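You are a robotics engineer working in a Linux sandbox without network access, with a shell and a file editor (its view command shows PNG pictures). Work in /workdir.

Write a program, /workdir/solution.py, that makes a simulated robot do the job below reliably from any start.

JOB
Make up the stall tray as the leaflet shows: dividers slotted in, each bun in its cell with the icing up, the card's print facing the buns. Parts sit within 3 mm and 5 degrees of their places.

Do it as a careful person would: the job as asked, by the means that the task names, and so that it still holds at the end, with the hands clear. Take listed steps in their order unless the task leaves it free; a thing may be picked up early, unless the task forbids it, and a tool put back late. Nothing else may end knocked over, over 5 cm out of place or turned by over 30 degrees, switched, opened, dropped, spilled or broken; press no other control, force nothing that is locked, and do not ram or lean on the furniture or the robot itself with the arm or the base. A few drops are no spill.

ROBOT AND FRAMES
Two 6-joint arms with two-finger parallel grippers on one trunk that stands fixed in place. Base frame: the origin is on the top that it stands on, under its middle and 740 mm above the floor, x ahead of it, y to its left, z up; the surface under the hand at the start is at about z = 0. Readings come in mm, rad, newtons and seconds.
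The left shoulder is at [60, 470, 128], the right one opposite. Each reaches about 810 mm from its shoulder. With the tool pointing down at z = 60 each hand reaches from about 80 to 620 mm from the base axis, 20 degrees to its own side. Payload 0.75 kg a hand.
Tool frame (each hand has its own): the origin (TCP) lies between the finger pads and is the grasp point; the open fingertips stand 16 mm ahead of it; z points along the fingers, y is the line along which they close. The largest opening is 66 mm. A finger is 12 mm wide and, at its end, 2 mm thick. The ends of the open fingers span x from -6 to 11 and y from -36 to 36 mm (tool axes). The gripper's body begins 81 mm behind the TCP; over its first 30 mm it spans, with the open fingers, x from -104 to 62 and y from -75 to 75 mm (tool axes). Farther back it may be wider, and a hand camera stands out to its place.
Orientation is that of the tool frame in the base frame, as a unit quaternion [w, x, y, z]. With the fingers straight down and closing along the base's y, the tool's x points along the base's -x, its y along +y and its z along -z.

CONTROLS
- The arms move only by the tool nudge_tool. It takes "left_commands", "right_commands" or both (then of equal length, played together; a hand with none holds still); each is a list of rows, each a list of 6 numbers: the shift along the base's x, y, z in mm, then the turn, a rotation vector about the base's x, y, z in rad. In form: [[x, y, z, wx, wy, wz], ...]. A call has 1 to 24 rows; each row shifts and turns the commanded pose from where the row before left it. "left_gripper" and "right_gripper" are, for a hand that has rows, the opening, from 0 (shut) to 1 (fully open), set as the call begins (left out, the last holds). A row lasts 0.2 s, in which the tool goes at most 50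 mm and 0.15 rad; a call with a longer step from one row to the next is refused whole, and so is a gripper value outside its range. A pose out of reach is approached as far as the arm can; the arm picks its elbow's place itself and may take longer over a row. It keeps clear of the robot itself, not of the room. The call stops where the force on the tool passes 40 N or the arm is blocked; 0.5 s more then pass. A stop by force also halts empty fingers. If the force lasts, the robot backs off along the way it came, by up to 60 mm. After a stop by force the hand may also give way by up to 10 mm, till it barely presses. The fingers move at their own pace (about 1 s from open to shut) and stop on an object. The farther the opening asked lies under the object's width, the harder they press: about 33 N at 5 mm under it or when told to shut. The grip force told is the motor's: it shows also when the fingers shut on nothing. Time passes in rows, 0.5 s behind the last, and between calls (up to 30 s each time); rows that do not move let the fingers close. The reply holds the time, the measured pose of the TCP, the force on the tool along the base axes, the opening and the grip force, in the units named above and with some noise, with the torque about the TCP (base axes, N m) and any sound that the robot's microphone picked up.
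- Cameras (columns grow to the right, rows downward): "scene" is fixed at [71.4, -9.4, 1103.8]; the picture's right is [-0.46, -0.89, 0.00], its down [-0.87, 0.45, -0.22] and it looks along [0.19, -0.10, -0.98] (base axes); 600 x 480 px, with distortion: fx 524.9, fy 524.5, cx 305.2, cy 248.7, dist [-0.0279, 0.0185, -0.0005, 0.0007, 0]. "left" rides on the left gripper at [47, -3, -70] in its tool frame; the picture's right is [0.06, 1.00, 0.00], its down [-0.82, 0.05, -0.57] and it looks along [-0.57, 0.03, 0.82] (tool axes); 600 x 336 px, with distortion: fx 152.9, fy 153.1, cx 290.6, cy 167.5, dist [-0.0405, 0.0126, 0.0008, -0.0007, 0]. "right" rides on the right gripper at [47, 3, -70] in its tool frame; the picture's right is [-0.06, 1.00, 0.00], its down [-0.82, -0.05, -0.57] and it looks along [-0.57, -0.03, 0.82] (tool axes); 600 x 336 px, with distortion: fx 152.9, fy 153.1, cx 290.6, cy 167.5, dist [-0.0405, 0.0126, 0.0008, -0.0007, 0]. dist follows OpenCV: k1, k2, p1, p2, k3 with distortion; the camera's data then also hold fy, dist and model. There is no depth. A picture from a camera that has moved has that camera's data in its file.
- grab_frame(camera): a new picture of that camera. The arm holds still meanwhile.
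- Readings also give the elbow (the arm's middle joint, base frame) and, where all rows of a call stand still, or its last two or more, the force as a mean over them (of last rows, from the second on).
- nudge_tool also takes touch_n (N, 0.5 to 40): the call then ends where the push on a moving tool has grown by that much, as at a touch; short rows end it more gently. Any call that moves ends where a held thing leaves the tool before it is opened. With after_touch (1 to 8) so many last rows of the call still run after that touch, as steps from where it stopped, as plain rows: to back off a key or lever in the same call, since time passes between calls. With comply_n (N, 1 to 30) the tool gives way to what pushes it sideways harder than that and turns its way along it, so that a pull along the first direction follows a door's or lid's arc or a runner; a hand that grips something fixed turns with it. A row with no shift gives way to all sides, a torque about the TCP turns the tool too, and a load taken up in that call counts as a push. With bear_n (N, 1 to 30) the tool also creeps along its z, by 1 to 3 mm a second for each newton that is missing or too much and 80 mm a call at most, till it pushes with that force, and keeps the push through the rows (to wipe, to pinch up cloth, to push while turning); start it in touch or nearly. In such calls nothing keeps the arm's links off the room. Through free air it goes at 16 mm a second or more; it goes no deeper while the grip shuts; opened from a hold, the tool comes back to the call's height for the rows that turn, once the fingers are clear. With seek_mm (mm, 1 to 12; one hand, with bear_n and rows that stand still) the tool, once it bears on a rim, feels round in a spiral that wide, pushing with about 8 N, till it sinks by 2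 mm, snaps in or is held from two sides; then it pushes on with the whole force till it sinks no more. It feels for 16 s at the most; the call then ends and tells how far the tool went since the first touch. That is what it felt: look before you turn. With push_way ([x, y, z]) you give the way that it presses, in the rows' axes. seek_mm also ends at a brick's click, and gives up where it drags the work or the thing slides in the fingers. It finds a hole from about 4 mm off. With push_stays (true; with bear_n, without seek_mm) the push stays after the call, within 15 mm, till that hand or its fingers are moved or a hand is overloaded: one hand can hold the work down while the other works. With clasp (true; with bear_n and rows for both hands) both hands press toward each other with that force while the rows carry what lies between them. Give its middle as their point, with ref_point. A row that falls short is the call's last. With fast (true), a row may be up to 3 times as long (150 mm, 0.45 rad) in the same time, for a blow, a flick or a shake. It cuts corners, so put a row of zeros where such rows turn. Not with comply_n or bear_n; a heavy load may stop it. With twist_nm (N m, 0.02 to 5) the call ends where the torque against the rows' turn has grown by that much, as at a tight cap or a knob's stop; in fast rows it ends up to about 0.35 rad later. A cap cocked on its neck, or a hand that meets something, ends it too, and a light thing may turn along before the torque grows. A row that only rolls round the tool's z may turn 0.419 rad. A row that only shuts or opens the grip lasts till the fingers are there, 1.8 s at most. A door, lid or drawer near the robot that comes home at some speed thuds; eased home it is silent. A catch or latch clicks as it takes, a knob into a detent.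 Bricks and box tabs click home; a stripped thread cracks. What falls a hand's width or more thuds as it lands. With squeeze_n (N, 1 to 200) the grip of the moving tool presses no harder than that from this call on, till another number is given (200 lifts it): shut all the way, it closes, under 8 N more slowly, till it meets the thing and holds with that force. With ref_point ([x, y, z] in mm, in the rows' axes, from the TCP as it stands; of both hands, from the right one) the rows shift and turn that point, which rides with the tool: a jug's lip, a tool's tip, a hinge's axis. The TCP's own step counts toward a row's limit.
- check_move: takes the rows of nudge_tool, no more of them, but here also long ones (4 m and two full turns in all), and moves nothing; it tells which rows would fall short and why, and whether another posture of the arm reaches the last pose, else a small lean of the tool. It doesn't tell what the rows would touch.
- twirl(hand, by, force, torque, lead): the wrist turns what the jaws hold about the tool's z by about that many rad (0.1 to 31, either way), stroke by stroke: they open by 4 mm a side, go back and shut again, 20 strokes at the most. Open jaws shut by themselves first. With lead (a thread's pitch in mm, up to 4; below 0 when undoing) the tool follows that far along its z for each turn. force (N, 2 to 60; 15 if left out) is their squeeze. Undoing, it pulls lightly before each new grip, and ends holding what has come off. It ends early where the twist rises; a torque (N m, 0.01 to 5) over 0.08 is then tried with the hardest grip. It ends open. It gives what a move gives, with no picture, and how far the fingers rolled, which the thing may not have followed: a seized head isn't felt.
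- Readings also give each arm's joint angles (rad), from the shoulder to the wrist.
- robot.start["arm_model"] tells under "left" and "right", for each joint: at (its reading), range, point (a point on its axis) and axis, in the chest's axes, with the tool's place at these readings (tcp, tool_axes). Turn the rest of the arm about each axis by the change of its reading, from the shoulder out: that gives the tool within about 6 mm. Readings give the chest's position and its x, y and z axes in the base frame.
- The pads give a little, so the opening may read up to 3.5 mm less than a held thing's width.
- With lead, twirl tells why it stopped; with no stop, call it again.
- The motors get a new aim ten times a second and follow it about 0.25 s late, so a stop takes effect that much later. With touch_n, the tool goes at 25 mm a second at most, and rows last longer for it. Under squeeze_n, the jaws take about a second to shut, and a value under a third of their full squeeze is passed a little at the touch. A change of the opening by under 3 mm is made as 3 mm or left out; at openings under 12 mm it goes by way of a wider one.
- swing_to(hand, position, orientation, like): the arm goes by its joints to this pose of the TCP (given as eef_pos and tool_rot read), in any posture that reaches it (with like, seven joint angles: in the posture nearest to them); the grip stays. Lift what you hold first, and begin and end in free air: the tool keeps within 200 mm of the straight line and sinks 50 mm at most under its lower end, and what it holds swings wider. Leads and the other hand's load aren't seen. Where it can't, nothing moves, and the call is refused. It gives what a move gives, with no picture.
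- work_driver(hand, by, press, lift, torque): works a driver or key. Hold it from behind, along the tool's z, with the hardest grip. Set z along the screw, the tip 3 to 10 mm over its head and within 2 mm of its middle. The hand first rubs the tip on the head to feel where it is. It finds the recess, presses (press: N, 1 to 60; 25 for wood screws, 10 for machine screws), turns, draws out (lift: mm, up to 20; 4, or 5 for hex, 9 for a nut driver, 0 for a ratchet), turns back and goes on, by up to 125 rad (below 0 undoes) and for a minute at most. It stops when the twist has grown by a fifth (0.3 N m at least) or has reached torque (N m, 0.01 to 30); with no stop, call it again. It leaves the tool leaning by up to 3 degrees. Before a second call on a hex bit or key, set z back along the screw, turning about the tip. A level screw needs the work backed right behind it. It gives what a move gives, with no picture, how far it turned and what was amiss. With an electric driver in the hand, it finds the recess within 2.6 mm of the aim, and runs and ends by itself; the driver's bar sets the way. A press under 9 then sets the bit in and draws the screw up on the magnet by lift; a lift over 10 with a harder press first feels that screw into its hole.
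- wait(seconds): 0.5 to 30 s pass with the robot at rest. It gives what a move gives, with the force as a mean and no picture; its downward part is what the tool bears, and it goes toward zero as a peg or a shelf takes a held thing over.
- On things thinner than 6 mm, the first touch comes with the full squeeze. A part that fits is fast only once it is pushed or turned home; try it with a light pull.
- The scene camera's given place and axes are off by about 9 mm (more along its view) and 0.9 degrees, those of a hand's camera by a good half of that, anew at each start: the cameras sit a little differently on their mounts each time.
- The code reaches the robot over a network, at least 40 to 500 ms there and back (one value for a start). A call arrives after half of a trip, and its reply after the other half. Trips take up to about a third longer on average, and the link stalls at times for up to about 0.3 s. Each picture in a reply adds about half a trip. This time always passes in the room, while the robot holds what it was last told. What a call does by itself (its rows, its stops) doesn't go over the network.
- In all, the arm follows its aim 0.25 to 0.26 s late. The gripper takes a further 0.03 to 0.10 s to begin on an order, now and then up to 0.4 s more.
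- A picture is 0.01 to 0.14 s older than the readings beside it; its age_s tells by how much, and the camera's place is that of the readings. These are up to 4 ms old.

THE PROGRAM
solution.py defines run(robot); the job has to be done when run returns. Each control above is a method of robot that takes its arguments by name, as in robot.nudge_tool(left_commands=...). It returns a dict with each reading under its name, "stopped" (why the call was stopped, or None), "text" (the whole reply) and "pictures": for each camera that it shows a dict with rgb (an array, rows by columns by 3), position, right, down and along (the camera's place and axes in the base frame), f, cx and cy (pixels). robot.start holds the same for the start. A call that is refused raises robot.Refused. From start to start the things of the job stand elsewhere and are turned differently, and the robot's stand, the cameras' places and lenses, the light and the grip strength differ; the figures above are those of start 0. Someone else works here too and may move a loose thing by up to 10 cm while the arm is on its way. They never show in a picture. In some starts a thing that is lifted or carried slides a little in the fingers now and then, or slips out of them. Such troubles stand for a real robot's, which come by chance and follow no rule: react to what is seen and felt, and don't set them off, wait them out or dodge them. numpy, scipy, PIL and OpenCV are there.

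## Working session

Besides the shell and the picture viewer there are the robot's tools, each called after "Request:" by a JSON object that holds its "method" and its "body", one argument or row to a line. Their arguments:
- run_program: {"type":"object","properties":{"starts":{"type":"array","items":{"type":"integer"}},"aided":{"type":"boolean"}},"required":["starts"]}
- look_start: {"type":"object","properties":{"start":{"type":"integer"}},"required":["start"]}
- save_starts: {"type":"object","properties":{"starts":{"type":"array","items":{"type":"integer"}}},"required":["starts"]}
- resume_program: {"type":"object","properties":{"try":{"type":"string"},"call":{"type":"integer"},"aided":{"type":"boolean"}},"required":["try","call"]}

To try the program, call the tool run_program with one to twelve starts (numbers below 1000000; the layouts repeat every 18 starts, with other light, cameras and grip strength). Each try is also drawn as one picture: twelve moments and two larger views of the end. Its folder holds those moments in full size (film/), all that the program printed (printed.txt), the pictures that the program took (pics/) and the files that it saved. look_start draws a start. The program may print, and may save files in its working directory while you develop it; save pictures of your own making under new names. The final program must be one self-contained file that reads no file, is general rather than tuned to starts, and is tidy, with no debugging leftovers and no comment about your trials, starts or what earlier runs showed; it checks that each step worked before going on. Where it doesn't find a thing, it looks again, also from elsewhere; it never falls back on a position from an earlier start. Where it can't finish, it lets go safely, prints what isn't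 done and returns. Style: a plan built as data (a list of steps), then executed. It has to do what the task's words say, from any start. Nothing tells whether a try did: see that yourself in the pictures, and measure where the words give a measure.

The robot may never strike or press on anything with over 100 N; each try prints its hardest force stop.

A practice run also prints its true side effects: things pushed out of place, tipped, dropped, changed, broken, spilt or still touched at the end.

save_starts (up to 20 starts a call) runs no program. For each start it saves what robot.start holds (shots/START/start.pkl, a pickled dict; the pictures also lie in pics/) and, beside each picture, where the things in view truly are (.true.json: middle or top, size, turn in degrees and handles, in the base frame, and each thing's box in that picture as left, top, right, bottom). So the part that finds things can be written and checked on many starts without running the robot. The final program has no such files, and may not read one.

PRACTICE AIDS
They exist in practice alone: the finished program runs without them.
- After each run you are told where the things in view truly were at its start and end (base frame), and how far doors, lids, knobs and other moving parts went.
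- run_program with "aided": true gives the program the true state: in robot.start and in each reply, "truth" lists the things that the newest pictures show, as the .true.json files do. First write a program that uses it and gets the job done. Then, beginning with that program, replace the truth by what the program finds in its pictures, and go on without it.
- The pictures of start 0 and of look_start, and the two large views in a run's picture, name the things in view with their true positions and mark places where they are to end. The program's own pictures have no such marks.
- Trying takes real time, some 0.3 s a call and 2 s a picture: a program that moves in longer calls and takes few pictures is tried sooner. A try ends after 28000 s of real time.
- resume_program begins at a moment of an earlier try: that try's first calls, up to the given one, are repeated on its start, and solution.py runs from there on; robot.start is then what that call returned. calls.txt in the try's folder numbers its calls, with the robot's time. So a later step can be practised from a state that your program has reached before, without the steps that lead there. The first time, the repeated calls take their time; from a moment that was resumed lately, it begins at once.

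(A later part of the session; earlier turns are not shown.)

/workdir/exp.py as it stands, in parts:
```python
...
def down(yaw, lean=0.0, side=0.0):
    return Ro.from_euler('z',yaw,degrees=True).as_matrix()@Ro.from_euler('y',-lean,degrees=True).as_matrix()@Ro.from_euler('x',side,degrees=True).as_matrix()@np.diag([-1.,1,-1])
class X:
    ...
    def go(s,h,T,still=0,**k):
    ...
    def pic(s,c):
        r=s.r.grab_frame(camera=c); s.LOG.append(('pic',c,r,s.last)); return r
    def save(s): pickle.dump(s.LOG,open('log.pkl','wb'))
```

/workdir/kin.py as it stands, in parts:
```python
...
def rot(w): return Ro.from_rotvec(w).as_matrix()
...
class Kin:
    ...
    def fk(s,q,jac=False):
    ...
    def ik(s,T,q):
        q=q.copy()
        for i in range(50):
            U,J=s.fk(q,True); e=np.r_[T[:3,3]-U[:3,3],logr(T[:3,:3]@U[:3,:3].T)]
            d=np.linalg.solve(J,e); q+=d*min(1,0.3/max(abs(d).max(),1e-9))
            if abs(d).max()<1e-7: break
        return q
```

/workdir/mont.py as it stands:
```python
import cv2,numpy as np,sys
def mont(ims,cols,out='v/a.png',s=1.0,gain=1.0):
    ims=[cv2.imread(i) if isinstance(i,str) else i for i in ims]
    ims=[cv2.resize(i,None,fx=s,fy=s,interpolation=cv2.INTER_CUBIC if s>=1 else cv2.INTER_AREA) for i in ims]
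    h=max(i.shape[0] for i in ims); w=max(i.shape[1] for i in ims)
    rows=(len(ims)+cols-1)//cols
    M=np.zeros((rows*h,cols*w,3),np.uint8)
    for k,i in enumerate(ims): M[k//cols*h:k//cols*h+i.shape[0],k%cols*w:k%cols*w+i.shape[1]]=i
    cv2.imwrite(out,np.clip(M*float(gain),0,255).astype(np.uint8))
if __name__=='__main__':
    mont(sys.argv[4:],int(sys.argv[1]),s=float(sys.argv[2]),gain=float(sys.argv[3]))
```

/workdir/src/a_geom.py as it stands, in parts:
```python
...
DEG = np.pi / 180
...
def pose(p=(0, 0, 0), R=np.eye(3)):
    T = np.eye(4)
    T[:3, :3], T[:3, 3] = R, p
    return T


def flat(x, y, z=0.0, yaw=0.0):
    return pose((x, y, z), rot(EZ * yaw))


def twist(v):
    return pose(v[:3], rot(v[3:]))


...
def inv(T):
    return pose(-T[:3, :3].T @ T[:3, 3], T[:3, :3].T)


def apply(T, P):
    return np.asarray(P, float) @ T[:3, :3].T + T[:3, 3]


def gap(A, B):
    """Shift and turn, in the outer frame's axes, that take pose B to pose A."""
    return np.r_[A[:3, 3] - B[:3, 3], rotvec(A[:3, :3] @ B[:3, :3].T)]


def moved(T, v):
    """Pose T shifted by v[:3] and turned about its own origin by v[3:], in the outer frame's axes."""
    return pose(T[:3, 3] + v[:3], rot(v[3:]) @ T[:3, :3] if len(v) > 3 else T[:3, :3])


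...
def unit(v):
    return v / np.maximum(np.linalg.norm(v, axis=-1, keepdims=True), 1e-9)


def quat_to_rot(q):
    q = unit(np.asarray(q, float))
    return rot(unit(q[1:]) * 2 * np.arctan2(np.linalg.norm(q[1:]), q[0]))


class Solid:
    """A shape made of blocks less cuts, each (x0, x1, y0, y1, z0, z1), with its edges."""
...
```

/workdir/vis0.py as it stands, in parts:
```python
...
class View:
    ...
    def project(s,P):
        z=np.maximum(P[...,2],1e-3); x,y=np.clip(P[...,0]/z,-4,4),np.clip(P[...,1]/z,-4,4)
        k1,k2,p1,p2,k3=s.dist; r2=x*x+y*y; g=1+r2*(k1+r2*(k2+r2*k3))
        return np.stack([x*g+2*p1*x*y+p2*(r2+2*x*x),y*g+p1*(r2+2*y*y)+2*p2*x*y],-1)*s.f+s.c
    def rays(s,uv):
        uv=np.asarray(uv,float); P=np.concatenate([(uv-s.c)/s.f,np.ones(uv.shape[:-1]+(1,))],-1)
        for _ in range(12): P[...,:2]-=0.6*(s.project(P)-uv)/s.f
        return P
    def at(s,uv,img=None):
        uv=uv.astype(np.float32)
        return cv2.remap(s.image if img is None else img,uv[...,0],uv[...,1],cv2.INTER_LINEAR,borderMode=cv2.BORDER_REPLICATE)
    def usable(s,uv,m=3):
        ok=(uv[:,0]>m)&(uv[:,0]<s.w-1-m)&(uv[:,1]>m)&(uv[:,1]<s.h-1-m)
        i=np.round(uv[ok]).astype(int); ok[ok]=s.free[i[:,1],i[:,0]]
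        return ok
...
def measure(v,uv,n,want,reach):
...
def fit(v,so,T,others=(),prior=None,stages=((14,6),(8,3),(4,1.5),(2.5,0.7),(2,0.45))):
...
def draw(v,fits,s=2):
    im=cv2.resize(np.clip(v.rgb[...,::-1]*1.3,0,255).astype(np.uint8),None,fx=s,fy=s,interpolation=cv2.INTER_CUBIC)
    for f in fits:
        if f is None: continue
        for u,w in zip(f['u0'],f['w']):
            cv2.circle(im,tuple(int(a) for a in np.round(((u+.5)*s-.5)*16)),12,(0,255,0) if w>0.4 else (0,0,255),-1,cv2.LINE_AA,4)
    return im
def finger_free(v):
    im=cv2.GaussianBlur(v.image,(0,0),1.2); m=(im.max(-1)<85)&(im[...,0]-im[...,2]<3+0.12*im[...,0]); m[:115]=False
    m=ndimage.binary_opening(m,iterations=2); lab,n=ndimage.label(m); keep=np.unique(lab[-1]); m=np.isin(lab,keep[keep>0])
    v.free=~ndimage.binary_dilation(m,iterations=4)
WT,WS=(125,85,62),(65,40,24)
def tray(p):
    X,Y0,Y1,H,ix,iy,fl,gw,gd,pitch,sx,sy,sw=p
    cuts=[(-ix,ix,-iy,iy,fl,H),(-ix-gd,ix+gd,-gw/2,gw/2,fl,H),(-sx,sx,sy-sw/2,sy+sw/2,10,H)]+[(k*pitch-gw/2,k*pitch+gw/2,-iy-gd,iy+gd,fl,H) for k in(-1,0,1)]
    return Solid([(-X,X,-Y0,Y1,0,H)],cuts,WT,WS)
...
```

```bash
cd /workdir; cat > t6.py <<'EOF'
from vis0 import *
import pickle,glob
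from mont import mont
np.set_printoptions(precision=2,suppress=True,linewidth=170)
L=pickle.load(open(glob.glob('runs/005*/log.pkl')[0],'rb'))
pics=[e for e in L if e[0]=='pic' and e[1]=='right']
S=[pickle.load(open(f'shots/{i}/start.pkl','rb')) for i in range(18)]
MN,_=pickle.load(open('fing0.pkl','rb'))
v=View(pics[0][2]['pictures']['right']); m9=np.r_[-1.9,3.3,-2,-.7*DEG,-.2*DEG,-.1*DEG]; M=MN['right']@twist(m9)
px=lambda p:(np.array(p)+.5)/3-.5+[0,110]
def bp(p,y):
    d=M[:3,:3]@v.rays(px(p)); return M[:3,3]+d*(33+y-M[1,3])/d[1]-[0,33,0]
lines=np.array([[bp((1045,57),0),bp((1038,95),0)],[bp((1040,102),0),bp((1205,483),2.5)],[bp((1055,57),2),bp((1330,112),14)],
 [bp((1165,180),1),bp((1280,254),1)],[bp((1292,258),1),bp((1445,265),2)],[bp((1475,325),2),bp((1362,415),2)],[bp((1282,555),3),bp((1348,670),3)]])
side=np.array([1,1,-1,1,1,1,1])
print(lines.reshape(-1,6))
obs=[]  # view, cam index, hand, opening
for i,s in enumerate(S):
    for j,h in enumerate(('left','right')): obs.append((View(s['pictures'][h]),2*i+j,h,66.))
for e in pics[-5:]+pics[22:40:3]: obs.append((View(e[2]['pictures']['right']),19,'right',e[3]['right_opening']))
X=np.zeros((36,6)); X[19]=m9
def pts(lines,o):
    P=[];I=[];Sg=[];D=[]
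    for k,l in enumerate(lines):
        if o<40 and k in(3,4,5): continue
        if o<25 and k in (0,): continue
        if o<10 and k in (1,6): continue
        n=(6,30,16,10,10,10,8)[k]; t=(np.arange(n)+.5)/n
        for sg in(1,-1):
            P.append((l[0]+t[:,None]*(l[1]-l[0])+[0,o/2,0])*[1,sg,1]); D.append(np.tile((l[1]-l[0])*[1,sg,1],(n,1))); Sg+=[sg*side[k]]*n; I+=[k]*n
    return np.vstack(P),unit(np.vstack(D)),np.array(Sg),np.array(I)
def proj(v,h,x,P): return v.project(apply(inv(MN[h]@twist(x)),P))
def meas(v,h,x,o,reach):
    P,D,Sg,I=pts(lines,o); u=proj(v,h,x,P); t=unit(proj(v,h,x,P+.1*D)-u); n=np.c_[-t[:,1],t[:,0]]*Sg[:,None]
    off,st=measure(v,u,n,np.ones((len(u),3)),reach)
    return P,u,n,off,np.clip((st-.15)/.6,0,1)*v.usable(u)[:,None],I
def solve1(v,h,x,o,stages):
    for reach,sig in stages:
        P,u,n,off,st,I=meas(v,h,x,o,reach)
        for it in range(6):
            c=proj(v,h,x,P); cur=((c-u)*n).sum(1); J=np.stack([((proj(v,h,x+1e-4*e,P)-c)*n).sum(1)*1e4 for e in np.eye(6)],1)
            r=off-cur[:,None]; lik=st*np.exp(-.5*(r/sig)**2); tot=lik.sum(1); res=(lik*r).sum(1)/(tot+1e-9); w=tot/(tot+.15)
            W=np.diag(1/np.array([3,3,3,.008,.008,.008])**2); wt=w/sig**2/3
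            x=x+np.linalg.solve((J*wt[:,None]).T@J+W,J.T@(wt*res)-W@x)
    return x,(u+n*(cur+res)[:,None],n,w,c,I)
for rd in range(6):
    Ms=[]
    for v,c,h,o in obs:
        if o>60: X[c],m=solve1(v,h,X[c],o,((20,8),(10,4),(5,2),(3,1)) if rd<3 else ((4,1.5),(3,.7)))
        else: _,m=solve1(v,h,X[c],o,((10,4),(5,2),(3,1)))
        Ms.append(m)
    l0=lines.copy()
    def f(z):
        l=l0+z[:l0.size].reshape(l0.shape); Y=X+z[l0.size:].reshape(36,6)*[1,1,1,.01,.01,.01]
        return np.concatenate([np.sqrt(m[2])*((proj(v,h,Y[c],pts(l,o)[0])-m[0])*m[1]).sum(1)*(1 if o>60 else 2) for (v,c,h,o),m in zip(obs,Ms)]+[z[:l0.size]/10,(Y/[3,3,3,.008,.008,.008]).ravel()])
    o=optimize.least_squares(f,np.zeros(l0.size+216),max_nfev=4); lines=l0+o.x[:l0.size].reshape(l0.shape); X+=o.x[l0.size:].reshape(36,6)*[1,1,1,.01,.01,.01]
    print(rd,np.sqrt(np.mean(o.fun**2)),[np.mean(np.concatenate([m[2][m[4]==k] for m in Ms])).round(2) for k in range(7)])
print(lines.reshape(-1,6)); Z=X*[1,1,1,57.3,57.3,57.3]; print(Z.mean(0),Z.std(0),Z[19]); print(np.array([m[2].mean() for m in Ms]))
pickle.dump((lines,X),open('fing1.pkl','wb'))
mont([draw(obs[k][0],[dict(u0=Ms[k][3],w=Ms[k][2])])[200:] for k in(0,13,38,39)],2,s=.6)
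EOF
python3 t6.py
```

```text
[[  9.15   0.    14.84   0.42   0.    15.39]
 [ -0.32   0.    13.57 -15.67   2.5  -52.44]
 [  9.08   2.    14.75  20.98  14.   -31.87]
 [ 11.     1.   -29.38  15.56   1.   -46.22]
 [ 16.15   1.   -47.25  22.92   2.   -54.35]
 [ 20.98   2.   -57.29   9.77   2.   -57.12]
 [-10.09   3.   -60.44 -10.32   3.   -67.47]]
0 0.6266008038948497 [np.float64(0.72), np.float64(0.69), np.float64(0.71), np.float64(0.65), np.float64(0.61), np.float64(0.53), np.float64(0.35)]
1 0.48163811499433595 [np.float64(0.79), np.float64(0.82), np.float64(0.73), np.float64(0.69), np.float64(0.69), np.float64(0.69), np.float64(0.41)]
2 0.40875593449555575 [np.float64(0.79), np.float64(0.84), np.float64(0.73), np.float64(0.7), np.float64(0.68), np.float64(0.7), np.float64(0.43)]
3 0.3359620126274873 [np.float64(0.78), np.float64(0.83), np.float64(0.71), np.float64(0.64), np.float64(0.62), np.float64(0.64), np.float64(0.43)]
4 0.32963944086934377 [np.float64(0.79), np.float64(0.83), np.float64(0.72), np.float64(0.6), np.float64(0.51), np.float64(0.63), np.float64(0.4)]
5 0.3278835435368333 [np.float64(0.78), np.float64(0.83), np.float64(0.72), np.float64(0.58), np.float64(0.41), np.float64(0.67), np.float64(0.39)]
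[[  9.81   0.    16.52   1.3   -0.25  15.85]
 [ -2.12  -0.09  13.33 -25.09   6.45 -47.13]
 [  8.66   1.54  14.58  16.82  19.45 -26.27]
 [  7.42   5.25 -31.55  10.56   7.35 -48.4 ]
 [ 15.41   6.86 -48.67  22.64   8.15 -56.84]
 [ 15.47   7.78 -54.98   6.35   7.87 -54.96]
 [-19.04   7.59 -59.89 -19.46   7.87 -67.27]]
[ 1.13 -0.6  -0.62  0.    0.07 -0.13] [3.21 2.84 5.48 0.31 0.26 0.45] [-2.29  3.83 -2.52 -0.79 -0.32  0.22]
[0.78 0.67 0.72 0.68 0.69 0.62 0.7  0.64 0.7  0.63 0.74 0.75 0.73 0.58 0.64 0.58 0.75 0.38 0.72 0.72 0.79 0.57 0.69 0.68 0.72 0.71 0.69 0.72 0.74 0.36 0.71 0.64 0.78
 0.65 0.6  0.45 0.72 0.75 0.74 0.66 0.66 0.76 0.72 0.8  0.72 0.72 0.75]
```

View /workdir/v/a.png

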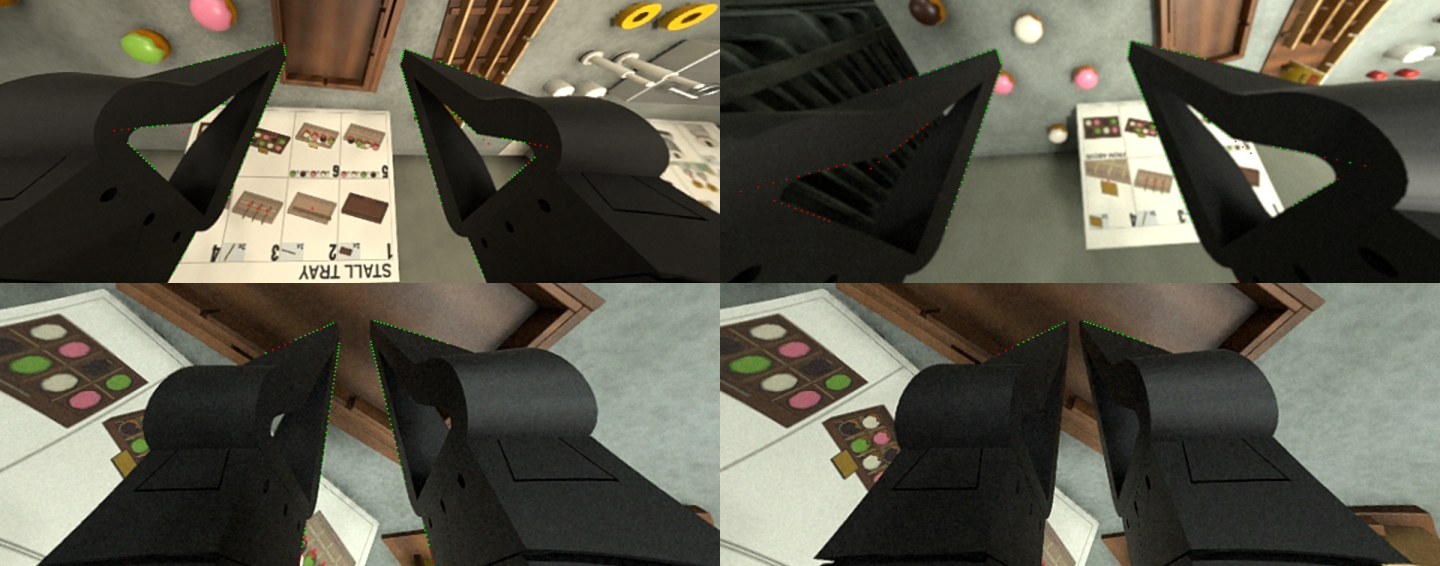

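```bash
cd /workdir; python3 - <<'EOF'
s=open('t6.py').read()
s=s.replace("side=np.array","""lines,X0=pickle.load(open('fing1.pkl','rb'))
lines[4,1]=lines[4,0]+.55*(lines[4,1]-lines[4,0]); lines[4,0]-=.25*(lines[4,1]-lines[4,0])
a=lines[5].copy(); lines[5]=[a[0]+(a[0]-a[1])*.2,a[1]+(a[0]-a[1])*.15]
lines[6,1]=lines[6,0]+.7*(lines[6,1]-lines[6,0])
side=np.array""")
s=s.replace("X[19]=m9","X[:]=X0").replace("[3,3,3,.008,.008,.008]","[3,3,5.5,.007,.007,.007]")
s=s.replace("if o>60: X[c],m=solve1(v,h,X[c],o,((20,8),(10,4),(5,2),(3,1)) if rd<3 else ((4,1.5),(3,.7)))",
"""if o>60:
            tr=[solve1(v,h,X[c],o,((4,1.5),(3,.7)))]
            if rd in(0,2): tr+=[solve1(v,h,np.r_[a,0,z,0,0,0.],o,((20,8),(10,4),(5,2),(3,1),(3,.7))) for z in(-10,0,10) for a in(-4,4)]
            X[c],m=max(tr,key=lambda t:t[1][2].mean())""")
s=s.replace("fing1.pkl','wb'","fing2.pkl','wb'")
s=s[:s.index("mont([draw")]
s+='''
for k in range(7):
    A=np.array([m[2][m[4]==k] for m,ob in zip(Ms,obs) if ob[3]>60]).mean(0); print(k,A.reshape(2,-1).mean(0).round(1))
M=MN['right']@twist(X[19]); v=obs[19][0]
def bp(p,y,o):
    d=M[:3,:3]@v.rays(px(p)); return M[:3,3]+d*(o/2+y-M[1,3])/d[1]-[0,o/2,0]
for y in (6,8):
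  for p in [(1290,157),(1430,138),(1540,170),(1605,280),(1580,350),(1800,478),(1240,535)]:
    P=bp(p,y,66); print(p,P,[((v.project(apply(inv(M),P+[0,3+d,0]))-[0,110]+.5)*3).round() for d in(0,18,22,26)])
'''
open('t7.py','w').write(s)
EOF
python3 t7.py | sed 's/np.float64//g; s/array//g' | tail -n 36
```

```text
1 0.28825009026467757 [(0.69), (0.85), (0.73), (0.53), (0.55), (0.76), (0.46)]
2 0.29775546092594957 [(0.67), (0.85), (0.74), (0.5), (0.43), (0.74), (0.48)]
3 0.28331303022315735 [(0.66), (0.85), (0.72), (0.47), (0.36), (0.58), (0.5)]
4 0.2817113551323354 [(0.67), (0.85), (0.7), (0.42), (0.31), (0.23), (0.52)]
5 0.31661460127022006 [(0.71), (0.85), (0.67), (0.38), (0.04), (0.18), (0.54)]
[[  9.27   0.34  16.84   0.4   -0.16  15.6 ]
 [ -3.98   0.34  10.01 -24.66   6.18 -45.5 ]
 [  6.76  -2.11  21.32  14.24  14.27 -15.63]
 [  8.54   5.89 -39.83   9.17   8.78 -48.35]
 [ 17.76   7.2  -52.27  20.43   6.49 -54.97]
 [ -5.28   9.72 -54.56  -9.63   9.48 -54.4 ]
 [-19.85   7.77 -58.53 -19.53   7.63 -62.17]]
[ 1.25 -0.08 -0.52 -0.    0.06  0.04] [3.21 2.71 5.85 0.27 0.23 0.28] [-2.08  4.63 -2.86 -0.76 -0.43  0.25]
[0.58 0.6  0.55 0.59 0.51 0.55 0.53 0.56 0.54 0.56 0.57 0.58 0.54 0.53 0.47 0.53 0.56 0.47 0.63 0.65 0.62 0.52 0.55 0.58 0.57 0.57 0.51 0.59 0.56 0.49 0.59 0.56 0.58
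 0.6  0.52 0.53 0.55 0.74 0.77 0.64 0.69 0.59 0.61 0.62 0.59 0.53 0.59]
0 [0.1 0.8 0.8 0.8 0.8 0.8]
1 [0.9 0.9 0.9 0.8 0.8 0.9 0.8 0.9 0.9 0.8 0.8 0.8 0.9 0.8 0.8 0.9 0.8 0.9 0.9 0.9 0.9 0.9 0.9 0.9 0.9 0.9 0.9 0.9 0.8 0.9]
2 [0.  0.1 0.8 0.8 0.8 0.8 0.8 0.8 0.8 0.8 0.7 0.8 0.7 0.7 0.7 0.7]
3 [0.7 0.7 0.7 0.7 0.4 0.2 0.1 0.1 0.1 0. ]
4 [0.1 0.  0.  0.  0.  0.  0.  0.  0.  0. ]
5 [0.1 0.2 0.2 0.2 0.2 0.2 0.2 0.2 0.2 0.2]
6 [0.4 0.6 0.6 0.6 0.6 0.6 0.5 0.4]
(1290, 157) [ 18.58   6.   -38.99] [([981., 174.]), ([1167.,  164.]), ([1208.,  162.]), ([1249.,  160.])]
(1430, 138) [ 26.11   6.   -47.77] [([1011.,  160.]), ([1261.,  147.]), ([1317.,  144.]), ([1373.,  141.])]
(1540, 170) [ 27.25   6.   -53.3 ] [([1034.,  196.]), ([1330.,  181.]), ([1398.,  177.]), ([1467.,  174.])]
(1605, 280) [ 23.52   6.   -58.4 ] [([1050.,  303.]), ([1369.,  288.]), ([1443.,  285.]), ([1521.,  282.])]
(1580, 350) [ 19.51   6.   -60.06] [([1047.,  370.]), ([1355.,  355.]), ([1426.,  353.]), ([1500.,  351.])]
(1800, 478) [ 19.74   6.   -65.74] [([1082.,  474.]), ([1463.,  462.]), ([1560.,  464.]), ([1670.,  469.])]
(1240, 535) [-22.28   6.   -57.44] [([984., 543.]), ([1137.,  539.]), ([1171.,  538.]), ([1206.,  536.])]
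(1290, 157) [ 17.2    8.   -37.11] [([996., 173.]), ([1173.,  164.]), ([1212.,  162.]), ([1251.,  160.])]
(1430, 138) [ 25.12   8.   -46.36] [([1031.,  159.]), ([1269.,  147.]), ([1322.,  144.]), ([1376.,  141.])]
(1540, 170) [ 26.32   8.   -52.17] [([1059.,  195.]), ([1340.,  180.]), ([1404.,  177.]), ([1470.,  174.])]
(1605, 280) [ 22.39   8.   -57.53] [([1076.,  302.]), ([1380.,  287.]), ([1450.,  284.]), ([1525.,  282.])]
(1580, 350) [ 18.18   8.   -59.28] [([1073.,  368.]), ([1365.,  355.]), ([1433.,  353.]), ([1504.,  351.])]
(1800, 478) [ 18.42   8.   -65.26] [([1113.,  472.]), ([1477.,  462.]), ([1570.,  464.]), ([1676.,  469.])]
(1240, 535) [-25.78   8.   -56.52] [([996., 543.]), ([1142.,  539.]), ([1175.,  537.]), ([1207.,  536.])]
```

```bash
cd /workdir; python3 - <<'EOF'
s=open('t6.py').read()
a=s.index("lines=np.array([[bp"); b=s.index("side=np.array")
s=s[:a]+'''_,X0=pickle.load(open('fing2.pkl','rb')); M=MN['right']@twist(X0[19])
def bi(p):
    y=3
    for _ in range(9): P=bp(p,y); y=.108*(16-P[2])
    return P
lines=np.array([[bi((1044,61)),bi((1039,91))],[bi((1043,108)),bi((1200,472))],[bp((1064,59),3),bp((1300,105),16)],
 [bi((1170,184)),bi((1272,249))],[bi((1300,258)),bi((1435,264))],[bi((1470,329)),bi((1370,408))],[bi((1288,566)),bi((1345,664))]])
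'''+s[b:]
s=s.replace("X[19]=m9","X[:]=X0").replace("[3,3,3,.008,.008,.008]","[3,3,5.5,.006,.006,.006]")
s=s.replace("if o>60: X[c],m=solve1(v,h,X[c],o,((20,8),(10,4),(5,2),(3,1)) if rd<3 else ((4,1.5),(3,.7)))",
"""if o>60:
            tr=[solve1(v,h,X[c],o,((6,2.5),(4,1.5),(3,.7)))]
            if rd in(2,): tr+=[solve1(v,h,np.r_[a,0,z,0,0,0.],o,((20,8),(10,4),(5,2),(3,1),(3,.7))) for z in(-10,0,10) for a in(-4,4)]
            X[c],m=max(tr,key=lambda t:t[1][2].mean())""")
s=s.replace("[z[:l0.size]/10,","[z[:l0.size]/10,(np.einsum('kej,kj->ke',z[:l0.size].reshape(l0.shape),unit(l0[:,1]-l0[:,0]))*100).ravel(),((l[...,1]-.108*(16-l[...,2]))[[0,1,3,4,5,6]]*10).ravel(),")
s=s.replace("fing1.pkl','wb'","fing3.pkl','wb'")
s=s[:s.index("mont([draw")]
s+='''
for k in range(7):
    A=np.array([m[2][m[4]==k] for m,ob in zip(Ms,obs) if ob[3]>60]).mean(0); print(k,A.reshape(2,-1).mean(0).round(1))
print(np.round(lines,2).tolist())
'''
open('t7.py','w').write(s)
EOF
python3 t7.py | sed 's/np.float64//g; s/array//g' | tail -n 20
```

```text
4 0.3123117354463578 [(0.82), (0.85), (0.72), (0.67), (0.59), (0.72), (0.2)]
5 0.31493425389974455 [(0.82), (0.85), (0.72), (0.67), (0.6), (0.72), (0.2)]
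[[  6.68  -0.23  18.24  -0.24  -0.25  18.24]
 [ -4.89   0.26  13.03 -28.16   6.89 -48.63]
 [  8.17   3.18  12.29  15.63  20.72 -26.23]
 [  5.68   4.67 -26.71   8.68   6.33 -42.12]
 [ 11.5    6.47 -43.78  18.53   7.29 -51.48]
 [ 15.17   7.49 -52.79   3.54   7.47 -52.77]
 [-21.28   7.98 -60.53 -22.83   8.91 -67.28]]
[ 1.25 -0.82  2.48  0.02  0.03 -0.01] [3.25 2.73 5.8  0.3  0.23 0.31] [-2.19  3.71  0.31 -0.82 -0.32  0.23]
[0.81 0.7  0.76 0.7  0.74 0.62 0.72 0.62 0.73 0.63 0.74 0.76 0.76 0.6  0.69 0.6  0.76 0.57 0.74 0.72 0.81 0.59 0.74 0.68 0.75 0.73 0.75 0.73 0.74 0.56 0.75 0.64 0.8
 0.68 0.62 0.59 0.71 0.72 0.68 0.64 0.64 0.76 0.74 0.79 0.72 0.73 0.76]
0 [0.8 0.8 0.8 0.8 0.8 0.8]
1 [0.8 0.9 0.9 0.8 0.8 0.9 0.8 0.9 0.8 0.8 0.8 0.9 0.8 0.8 0.9 0.8 0.9 0.9 0.9 0.9 0.9 0.9 0.9 0.9 0.9 0.8 0.9 0.9 0.9 0.9]
2 [0.7 0.8 0.8 0.8 0.8 0.7 0.7 0.7 0.7 0.7 0.7 0.7 0.7 0.7 0.7 0.7]
3 [0.6 0.7 0.7 0.7 0.7 0.7 0.7 0.7 0.7 0.3]
4 [0.7 0.7 0.7 0.7 0.7 0.7 0.7 0.6 0.4 0. ]
5 [0.6 0.6 0.7 0.7 0.7 0.7 0.8 0.8 0.8 0.8]
6 [0.4 0.3 0.3 0.3 0.2 0.1 0.  0. ]
[[[6.68, -0.23, 18.24], [-0.24, -0.25, 18.24]], [[-4.89, 0.26, 13.03], [-28.16, 6.89, -48.63]], [[8.17, 3.18, 12.29], [15.63, 20.72, -26.23]], [[5.68, 4.67, -26.71], [8.68, 6.33, -42.12]], [[11.5, 6.47, -43.78], [18.53, 7.29, -51.48]], [[15.17, 7.49, -52.79], [3.54, 7.47, -52.77]], [[-21.28, 7.98, -60.53], [-22.83, 8.91, -67.28]]]
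```

```bash
cd /workdir; cat > t8.py <<'EOF'
from vis0 import *
import pickle,glob
from mont import mont
np.set_printoptions(precision=2,suppress=True,linewidth=170)
L=pickle.load(open('runs/004_start9/log.pkl','rb'))
vs=[View(e[2]['pictures']['left']) for e in L if e[0]=='pic' and e[1]=='left']
LT,LS=(200,165,105),(105,75,35)
class Group(Solid):
    def __init__(s,parts):
        s.parts=parts
        s.points=np.vstack([apply(T,p.points) for p,T in parts]); s.ways=np.vstack([p.ways@T[:3,:3].T for p,T in parts]); s.to_end=np.concatenate([p.to_end for p,T in parts])
        o=np.cumsum([0]+[len(p.edges) for p,T in parts]); s.edge_of=np.concatenate([p.edge_of+k for (p,T),k in zip(parts,o)]); s.share=np.concatenate([p.share for p,T in parts]); s.edges=np.vstack([apply(T,p.edges) for p,T in parts])
    def cast(s,o,w):
        best=np.full(len(w),np.inf); col=np.zeros((len(w),3))
        for p,T in s.parts:
            t,c=p.cast(apply(inv(T),o),w@T[:3,:3]); m=t<best; best[m]=t[m]; col[m]=c[m]
        return best,col
lng=Solid([(-146,146,-2.5,2.5,0,22)],[(k*72-3.1,k*72+3.1,-3,3,11,22) for k in(-1,0,1)],LT,LS)
sh=Solid([(-74,74,-2.5,2.5,0,22)],[(-3.1,3.1,-3,3,0,11)],LT,LS)
card=Solid([(-40,40,-1.5,1.5,0,70)],[],(220,215,200),(150,125,40))
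G=Group([(Solid([(-150,150,-78,78,0,6)],[],WT,WS),flat(0,0)),(lng,flat(0,60,6)),(card,flat(90,-19.5,6))]+[(sh,flat(-70,y,6)) for y in(20,-20,-60)])
Ts=flat(401,267,0,-15*DEG)
ims=[]
for v in vs:
    finger_free(v); best=None
    for a in(-.08,0,.08):
      for b in(-.08,0,.08):
        T,f=fit(v,G,twist([0,0,0,a,b,0])@inv(v.told)@Ts)
        if f and (best is None or f['score']>best[1]['score']): best=T,f
    T,f=best; g=gap(Ts@inv(T),v.told); print(f['score'],g[:3],g[3:]/DEG,inv(T)[:3,3]); v.T=T; v.fit=f
def rect(v,z):
    X,Y=np.meshgrid(np.arange(-160,160,1/2.8),np.arange(90,-90,-1/2.8)); im=np.clip(v.at(v.project(apply(v.T,np.stack([X,Y,0*X+z],-1))))[...,::-1]*1.5,0,255).astype(np.uint8)
    for x in range(-150,151,10): cv2.line(im,(int((x+160)*2.8),0),(int((x+160)*2.8),8 if x%50 else 20),(0,255,255))
    for y in range(-80,81,10): cv2.line(im,(0,int((90-y)*2.8)),(8 if y%50 else 20,int((90-y)*2.8)),(0,255,255))
    return im
if __name__=='__main__': mont([rect(vs[1],12),rect(vs[3],12),draw(vs[3],[vs[3].fit],3)[:500,450:1350],draw(vs[4],[vs[4].fit],4)[200:700,350:1250]],2)
EOF
python3 t8.py
```

```text
0.7495285716231043 [-7.77  3.91  1.19] [ 0.02 -1.02 -1.57] [-139.15   29.92  269.79]
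0.700680009540474 [-7.78  4.1   0.32] [-0.17 -0.99 -1.63] [-133.77    2.05  175.02]
0.7431180242036624 [-8.05  3.6   0.49] [ 0.   -1.12 -1.71] [-134.11    1.13  173.69]
0.7240982904164602 [-5.34 -6.1   1.11] [ 0.15 -0.28 -1.71] [ 36.94 -10.5  198.91]
0.7118638753593982 [-5.56 -7.74  2.54] [-0.1  -0.2  -1.73] [ -28.22 -136.4   156.04]
```

View /workdir/v/a.png

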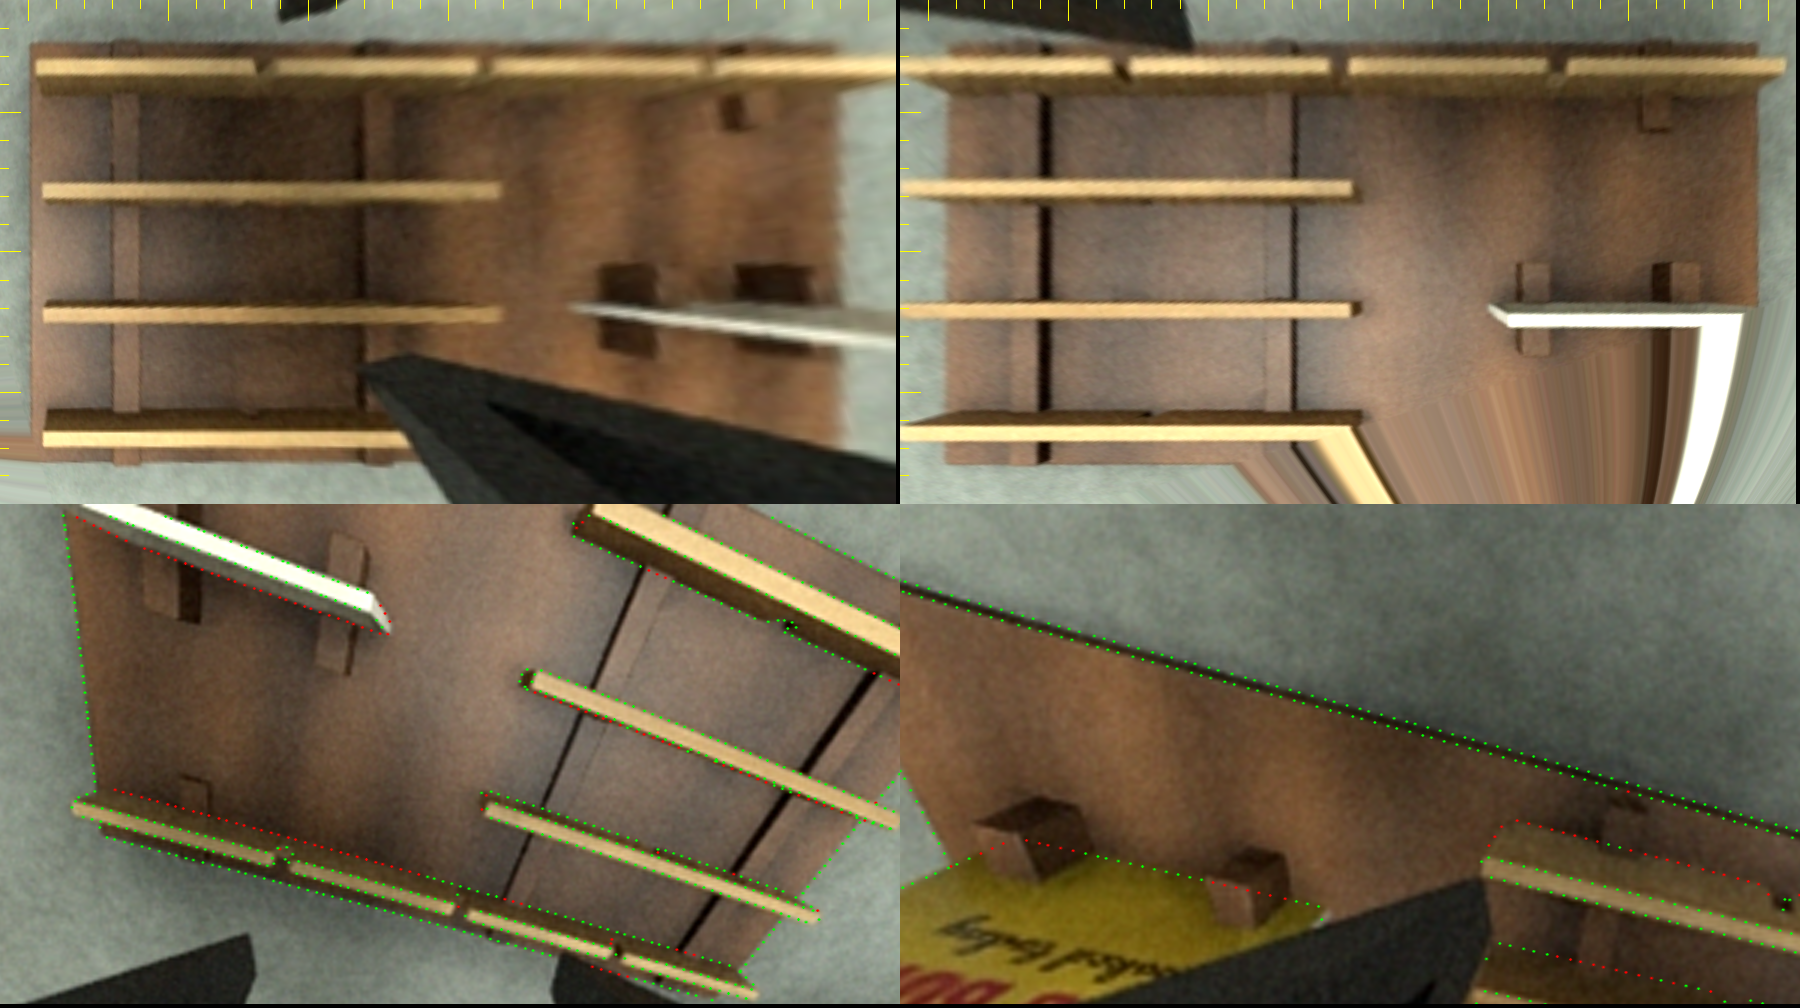

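```bash
cd /workdir
cat > solution.py <<'EOF'
import sys; sys.path.insert(0,'/workdir')
from exp import *
def run(robot):
    x=X(robot); h='right'
    x.go('left',pose(down(0),[300,450,250]))
    def swing(T):
        q=Ro.from_matrix(T[:3,:3]).as_quat()
        r=robot.swing_to(hand=h,position=list(T[:3,3]),orientation=[q[3],*q[:3]]); x.cmd[h]=T; x.last=r; x.LOG.append(('go',h,T,r))
    swing(pose(down(30),[330,-200,200]))
    for p in ([200,-370,130],[280,-280,130],[340,-190,130],[380,-90,130]):
        x.go(h,pose(down(30),p),2); qc=x.K[h].ik(x.cmd[h],x.q(h)); x.LOG.append(('mark',))
        for a in (1,2,3,4,3,2,1,0,-1,-2,-3,-4,-3,-2,-1,0,1,2):
            x.go(h,x.K[h].fk(qc+a*15e-3*np.array([.5,1,-1,1,1,1])))
    x.LOG.append(('mark',))
    T=pose(down(0),[370,-70,85]); x.go(h,pose(down(0),[370,-70,130])); x.go(h,T); x.pic(h)
    for ax in (0,1,5):
        for a in (1,2,3,4,5,4,3,2,1,0):
            v=np.zeros(6); v[ax]=a*(0.7 if ax<3 else 0.004)
            x.go(h,pose(rot(v[3:])@T[:3,:3],T[:3,3]+v[:3])); x.pic(h)
    x.save()
EOF
```

```text
(no output)
```

Request:
{"method": "run_program", "body": {
  "starts": [9]
}}

```text
start 9: the program ran to its end; ended at 168 s after 141 calls; force stops 0; side effects: none; picture: runs/006_start9/film.png
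truly, at the start (base frame, mm): wooden stall tray middle [367.0, -43.0, 14.0], turned -82.0 degrees; long divider middle [417.0, 325.0, 17.0], turned -15.0 degrees; short divider middle [339.0, 305.0, 17.0], turned -15.0 degrees; short divider middle [328.0, 266.0, 17.0], turned -15.0 degrees; short divider middle [318.0, 228.0, 17.0], turned -15.0 degrees; stall card middle [483.0, 224.0, 41.0], turned -15.0 degrees; strawberry bun middle [282.0, -486.0, 19.0], turned -164.0 degrees; vanilla bun middle [402.0, -267.0, 19.0], turned -51.0 degrees; pandan bun middle [76.0, -161.0, 19.0], turned 51.0 degrees; chocolate bun middle [133.0, -43.0, 19.0], turned 53.0 degrees; pandan bun middle [526.0, -377.0, 19.0], turned -117.0 degrees; chocolate bun middle [181.0, -218.0, 19.0], turned 141.0 degrees; strawberry bun middle [386.0, -422.0, 19.0], turned -69.0 degrees; vanilla bun middle [281.0, -269.0, 19.0], turned 87.0 degrees; nozzle middle [400.0, 470.0, 34.0], turned -90.0 degrees; piston middle [325.0, 475.0, 44.0], turned -90.0 degrees
truly, at the end (base frame, mm): wooden stall tray middle [367.0, -43.0, 14.0], turned -82.0 degrees; long divider middle [417.0, 325.0, 17.0], turned -15.0 degrees; short divider middle [339.0, 305.0, 17.0], turned -15.0 degrees; short divider middle [328.0, 266.0, 17.0], turned -15.0 degrees; short divider middle [318.0, 228.0, 17.0], turned -15.0 degrees; stall card middle [483.0, 224.0, 41.0], turned -15.0 degrees; strawberry bun middle [282.0, -486.0, 19.0], turned -164.0 degrees; vanilla bun middle [402.0, -267.0, 19.0], turned -51.0 degrees; pandan bun middle [76.0, -161.0, 19.0], turned 51.0 degrees; chocolate bun middle [133.0, -43.0, 19.0], turned 53.0 degrees; pandan bun middle [526.0, -377.0, 19.0], turned -117.0 degrees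; chocolate bun middle [181.0, -218.0, 19.0], turned 141.0 degrees; strawberry bun middle [386.0, -422.0, 19.0], turned -69.0 degrees; vanilla bun middle [281.0, -269.0, 19.0], turned 87.0 degrees; leaflet middle [595.0, -88.0, 133.0], turned -91.0 degrees; piston middle [325.0, 475.0, 44.0], turned -90.0 degrees
```

```bash
cd /workdir; cat > t9.py <<'EOF'
from vis0 import *
import kin
import pickle,glob
np.set_printoptions(precision=2,suppress=True,linewidth=170)
L=pickle.load(open(glob.glob('runs/006*/log.pkl')[0],'rb')); st=L[0][1]; h='right'; K=kin.Kin(st,h)
segs=[[]]
for e in L:
    if e[0]=='mark': segs.append([])
    else: segs[-1].append(e)
def rd(r): return pose(r[h+'_eef_pos'],quat_to_rot(r[h+'_tool_rot']))
e=segs[0][2]; print('after swing',gap(rd(e[3]),e[2])*[1,1,1,57,57,57],e[3]['time'])
for s in segs[1:5]:
    D=[];Tq=[]
    for e in s[:18]:
        r=e[3]; q=K.ik(rd(r),np.array(r[h+'_joint angles'])[kin.J6]); qc=K.ik(e[2],q); J=K.fk(q,True)[1]
        D.append((qc-q)*1e3); Tq.append(J.T@np.r_[np.array(r[h+'_wrist_force'])/1e3,r[h+'_moment']])
    D=np.array(D);Tq=np.array(Tq)
    up=[2,3,15,16,17]; dn=[7,8,9,10,11]
    print('q',q.round(2)); print(' mid',(D[up].mean(0)+D[dn].mean(0))/2,'half',(D[up].mean(0)-D[dn].mean(0))/2,'sd',(D[up].std(0)+D[dn].std(0))/2)
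    print(' tq mid',(Tq[up].mean(0)+Tq[dn].mean(0))/2,'half',(Tq[up].mean(0)-Tq[dn].mean(0))/2,'corr',np.array([np.corrcoef(D[:,j],Tq[:,j])[0,1] for j in range(6)]))
so=tray(np.array([153.5,81.3,97.5,28,141.67,69.64,6.7,6.5,5,72,41.45,83.46,4.29])); Tt=flat(367,-43,0,-82*DEG)@flat(0,-8)
MN,_=pickle.load(open('fing0.pkl','rb')); T=None; s=segs[5]; z=None
for a,e in zip(s[:-1],s[1:]):
    if e[0]!='pic': continue
    v=View(e[2]['pictures'][h]); finger_free(v)
    if T is None: T=inv(moved(v.told,np.r_[3,-6,9,3.5*DEG,2.3*DEG,0]))@Tt; T,f=fit(v,so,T)
    T,f=fit(v,so,T,stages=((6,3),(3,1),(2,.6),(2,.45)))
    cur=[a[2],rd(a[3]),v.told@inv(MN[h]),Tt@inv(T)@inv(MN[h])]
    if z is None: z=cur
    print(*[' '.join('%5.2f'%b for b in (gap(c,c0)*[1,1,1,57.3,57.3,57.3])[[0,1,2,5]])+' |' for c,c0 in zip(cur,z)],'%.2f'%f['score'])
EOF
python3 t9.py
```

```text
after swing [ 1.3  -1.9  -0.1  -0.06  0.22 -0.2 ] 3.4
q [ 0.64 -0.57  2.42  0.02  1.33  0.14]
 mid [-3.69 -5.12 -5.92  2.67 -2.19 -3.75] half [ -0.3   12.77 -10.64   5.05   5.93  -0.47] sd [3.44 1.47 1.4  1.48 1.22 4.85]
 tq mid [ 0.05  0.08  0.01  0.01 -0.1   0.01] half [-0.12  0.4   2.64 -0.25  1.04 -0.03] corr [ 0.07  0.93 -0.97 -0.79  0.93 -0.12]
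q [ 0.73 -0.14  2.08  0.03  1.25  0.22]
 mid [ 0.45 -9.5  -7.36 -0.85 -2.63  0.63] half [  0.67  14.65 -10.37   3.61   6.32   0.78] sd [2.17 2.15 2.39 0.44 2.17 2.88]
 tq mid [ 0.01  0.28  0.08 -0.05 -0.12 -0.  ] half [-0.15  0.4   2.86 -0.21  1.38 -0.04] corr [-0.14  0.79 -0.97 -0.72  0.92 -0.43]
q [0.8  0.2  1.68 0.02 1.31 0.29]
 mid [  0.41 -16.73  -8.71   0.9    0.53   1.02] half [ 3.24 16.12 -8.24  3.44  4.58  4.34] sd [1.41 1.11 2.41 1.91 2.4  2.45]
 tq mid [ 0.07  0.26 -0.05 -0.01 -0.15  0.  ] half [-0.1   0.45  3.32 -0.14  1.9  -0.04] corr [-0.5   0.86 -0.89 -0.61  0.69 -0.59]
q [0.88 0.54 1.16 0.03 1.49 0.37]
 mid [  1.   -21.16 -12.2    0.64   1.5    1.  ] half [ 1.5  19.36 -7.09  3.64  4.96  2.73] sd [1.21 2.85 5.95 1.76 5.21 1.79]
 tq mid [-0.05  0.26 -0.06 -0.08 -0.15 -0.01] half [-0.22  1.14  4.16 -0.17  2.82 -0.03] corr [-0.4   0.81 -0.6  -0.64  0.51 -0.58]
 0.00  0.00  0.00  0.00 |  0.00  0.00  0.00  0.00 |  0.00  0.00  0.00  0.00 |  0.00  0.00  0.00  0.00 | 0.75
 0.70  0.00  0.00  0.00 | -0.10 -0.50 -3.40 -0.00 | -0.09 -0.31 -2.51  0.01 | -0.29  0.01 -2.51  0.03 | 0.75
 1.40  0.00  0.00  0.00 | -0.10 -0.30 -4.70 -0.00 | -0.06 -0.21 -3.55  0.01 | -0.20  0.10 -3.50  0.05 | 0.75
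 2.10  0.00  0.00  0.00 |  0.10 -0.20 -5.00 -0.00 |  0.23 -0.14 -3.96 -0.00 |  0.12  0.24 -3.85 -0.01 | 0.74
 2.80  0.00  0.00  0.00 |  0.30 -0.20 -5.10 -0.00 |  0.34 -0.15 -4.05 -0.01 |  0.24  0.36 -3.96  0.02 | 0.75
 3.50  0.00  0.00  0.00 |  0.60 -0.10 -5.10 -0.11 |  0.54 -0.27 -4.35 -0.02 |  0.42  0.08 -4.29  0.00 | 0.74
 2.80  0.00  0.00  0.00 |  0.80 -0.10 -5.30 -0.11 |  0.75 -0.18 -4.54 -0.03 |  0.71  0.38 -4.44 -0.02 | 0.75
 2.10  0.00  0.00  0.00 |  1.00 -0.10 -5.50 -0.11 |  0.94 -0.20 -4.75 -0.03 |  0.89  0.26 -4.70 -0.04 | 0.74
 1.40  0.00  0.00  0.00 |  1.10  0.00 -5.70 -0.11 |  0.92  0.00 -4.86 -0.04 |  0.86  0.16 -4.96 -0.04 | 0.74
 0.70  0.00  0.00  0.00 |  1.10  0.00 -6.10 -0.11 |  0.90 -0.14 -5.27 -0.04 |  0.85  0.24 -5.34 -0.04 | 0.74
 0.00  0.00  0.00  0.00 |  0.70 -0.40 -6.60 -0.11 |  0.54 -0.42 -6.01 -0.04 |  0.59  0.03 -5.83 -0.01 | 0.75
 0.00  0.70  0.00  0.00 |  0.60 -0.50 -7.10 -0.11 |  0.41 -0.46 -6.42 -0.03 |  0.44  0.05 -6.25  0.02 | 0.75
 0.00  1.40  0.00  0.00 |  0.20 -0.10 -7.40  0.00 | -0.19 -0.01 -6.43  0.04 | -0.07  0.54 -6.45  0.05 | 0.75
 0.00  2.10  0.00  0.00 | -0.40  0.50 -7.20  0.00 | -0.68  0.49 -6.42  0.04 | -0.57  0.87 -6.48  0.04 | 0.75
 0.00  2.80  0.00  0.00 | -0.40  0.80 -7.20  0.00 | -0.25  1.01 -6.40  0.04 | -0.53  1.21 -6.35  0.07 | 0.75
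 0.00  3.50  0.00  0.00 | -0.30  1.90 -6.90  0.00 | -0.28  2.09 -5.96  0.02 | -0.36  2.45 -5.96  0.04 | 0.75
 0.00  2.80  0.00  0.00 | -0.20  2.20 -6.80  0.00 | -0.27  2.31 -5.95  0.03 | -0.35  2.66 -5.93  0.06 | 0.75
 0.00  2.10  0.00  0.00 | -0.30  2.30 -7.00  0.00 | -0.39  2.27 -6.17  0.03 | -0.49  2.44 -6.20  0.06 | 0.75
 0.00  1.40  0.00  0.00 | -0.50  2.20 -7.30  0.00 | -0.53  2.13 -6.49  0.03 | -0.63  2.54 -6.47  0.09 | 0.75
 0.00  0.70  0.00  0.00 | -0.80  1.80 -8.30  0.00 | -0.90  1.62 -7.43  0.04 | -0.92  1.82 -7.25  0.06 | 0.75
 0.00  0.00  0.00  0.00 | -1.10  0.80 -9.30  0.00 | -1.44  0.79 -8.31  0.02 | -1.45  0.95 -8.52  0.04 | 0.74
 0.00  0.00  0.00  0.23 | -1.10  0.40 -9.60  0.00 | -1.48  0.53 -8.73  0.01 | -1.51  0.91 -8.86  0.02 | 0.75
 0.00  0.00  0.00  0.46 | -1.70  0.10 -10.40  0.35 | -1.66 -0.00 -9.70  0.45 | -1.81  0.35 -9.62  0.48 | 0.74
 0.00  0.00  0.00  0.69 | -1.70 -0.10 -10.60  0.46 | -1.48 -0.17 -9.81  0.50 | -1.70  0.05 -9.71  0.54 | 0.74
 0.00  0.00  0.00  0.92 | -1.60 -0.20 -10.60  0.46 | -1.38 -0.28 -9.71  0.49 | -1.61 -0.10 -9.70  0.52 | 0.74
 0.00  0.00  0.00  1.15 | -1.50 -0.30 -10.60  0.92 | -1.55 -0.44 -9.81  0.92 | -1.53 -0.06 -9.74  0.92 | 0.74
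 0.00  0.00  0.00  0.92 | -1.50 -0.40 -10.60  0.92 | -1.57 -0.67 -9.82  0.91 | -1.53 -0.31 -9.80  0.90 | 0.75
 0.00  0.00  0.00  0.69 | -1.40 -0.60 -10.70  0.92 | -1.58 -0.69 -9.93  0.91 | -1.51 -0.25 -9.83  0.89 | 0.74
 0.00  0.00  0.00  0.46 | -1.50 -0.70 -10.70  0.57 | -1.76 -0.80 -9.96  0.57 | -1.67 -0.59 -9.87  0.61 | 0.74
 0.00  0.00  0.00  0.23 | -1.50 -0.90 -10.80  0.46 | -1.77 -1.03 -10.07  0.56 | -1.66 -0.70 -9.96  0.60 | 0.74
 0.00  0.00  0.00  0.00 | -0.90 -1.30 -11.10  0.12 | -0.98 -1.26 -9.96  0.16 | -0.94 -0.67 -10.09  0.18 | 0.74
```

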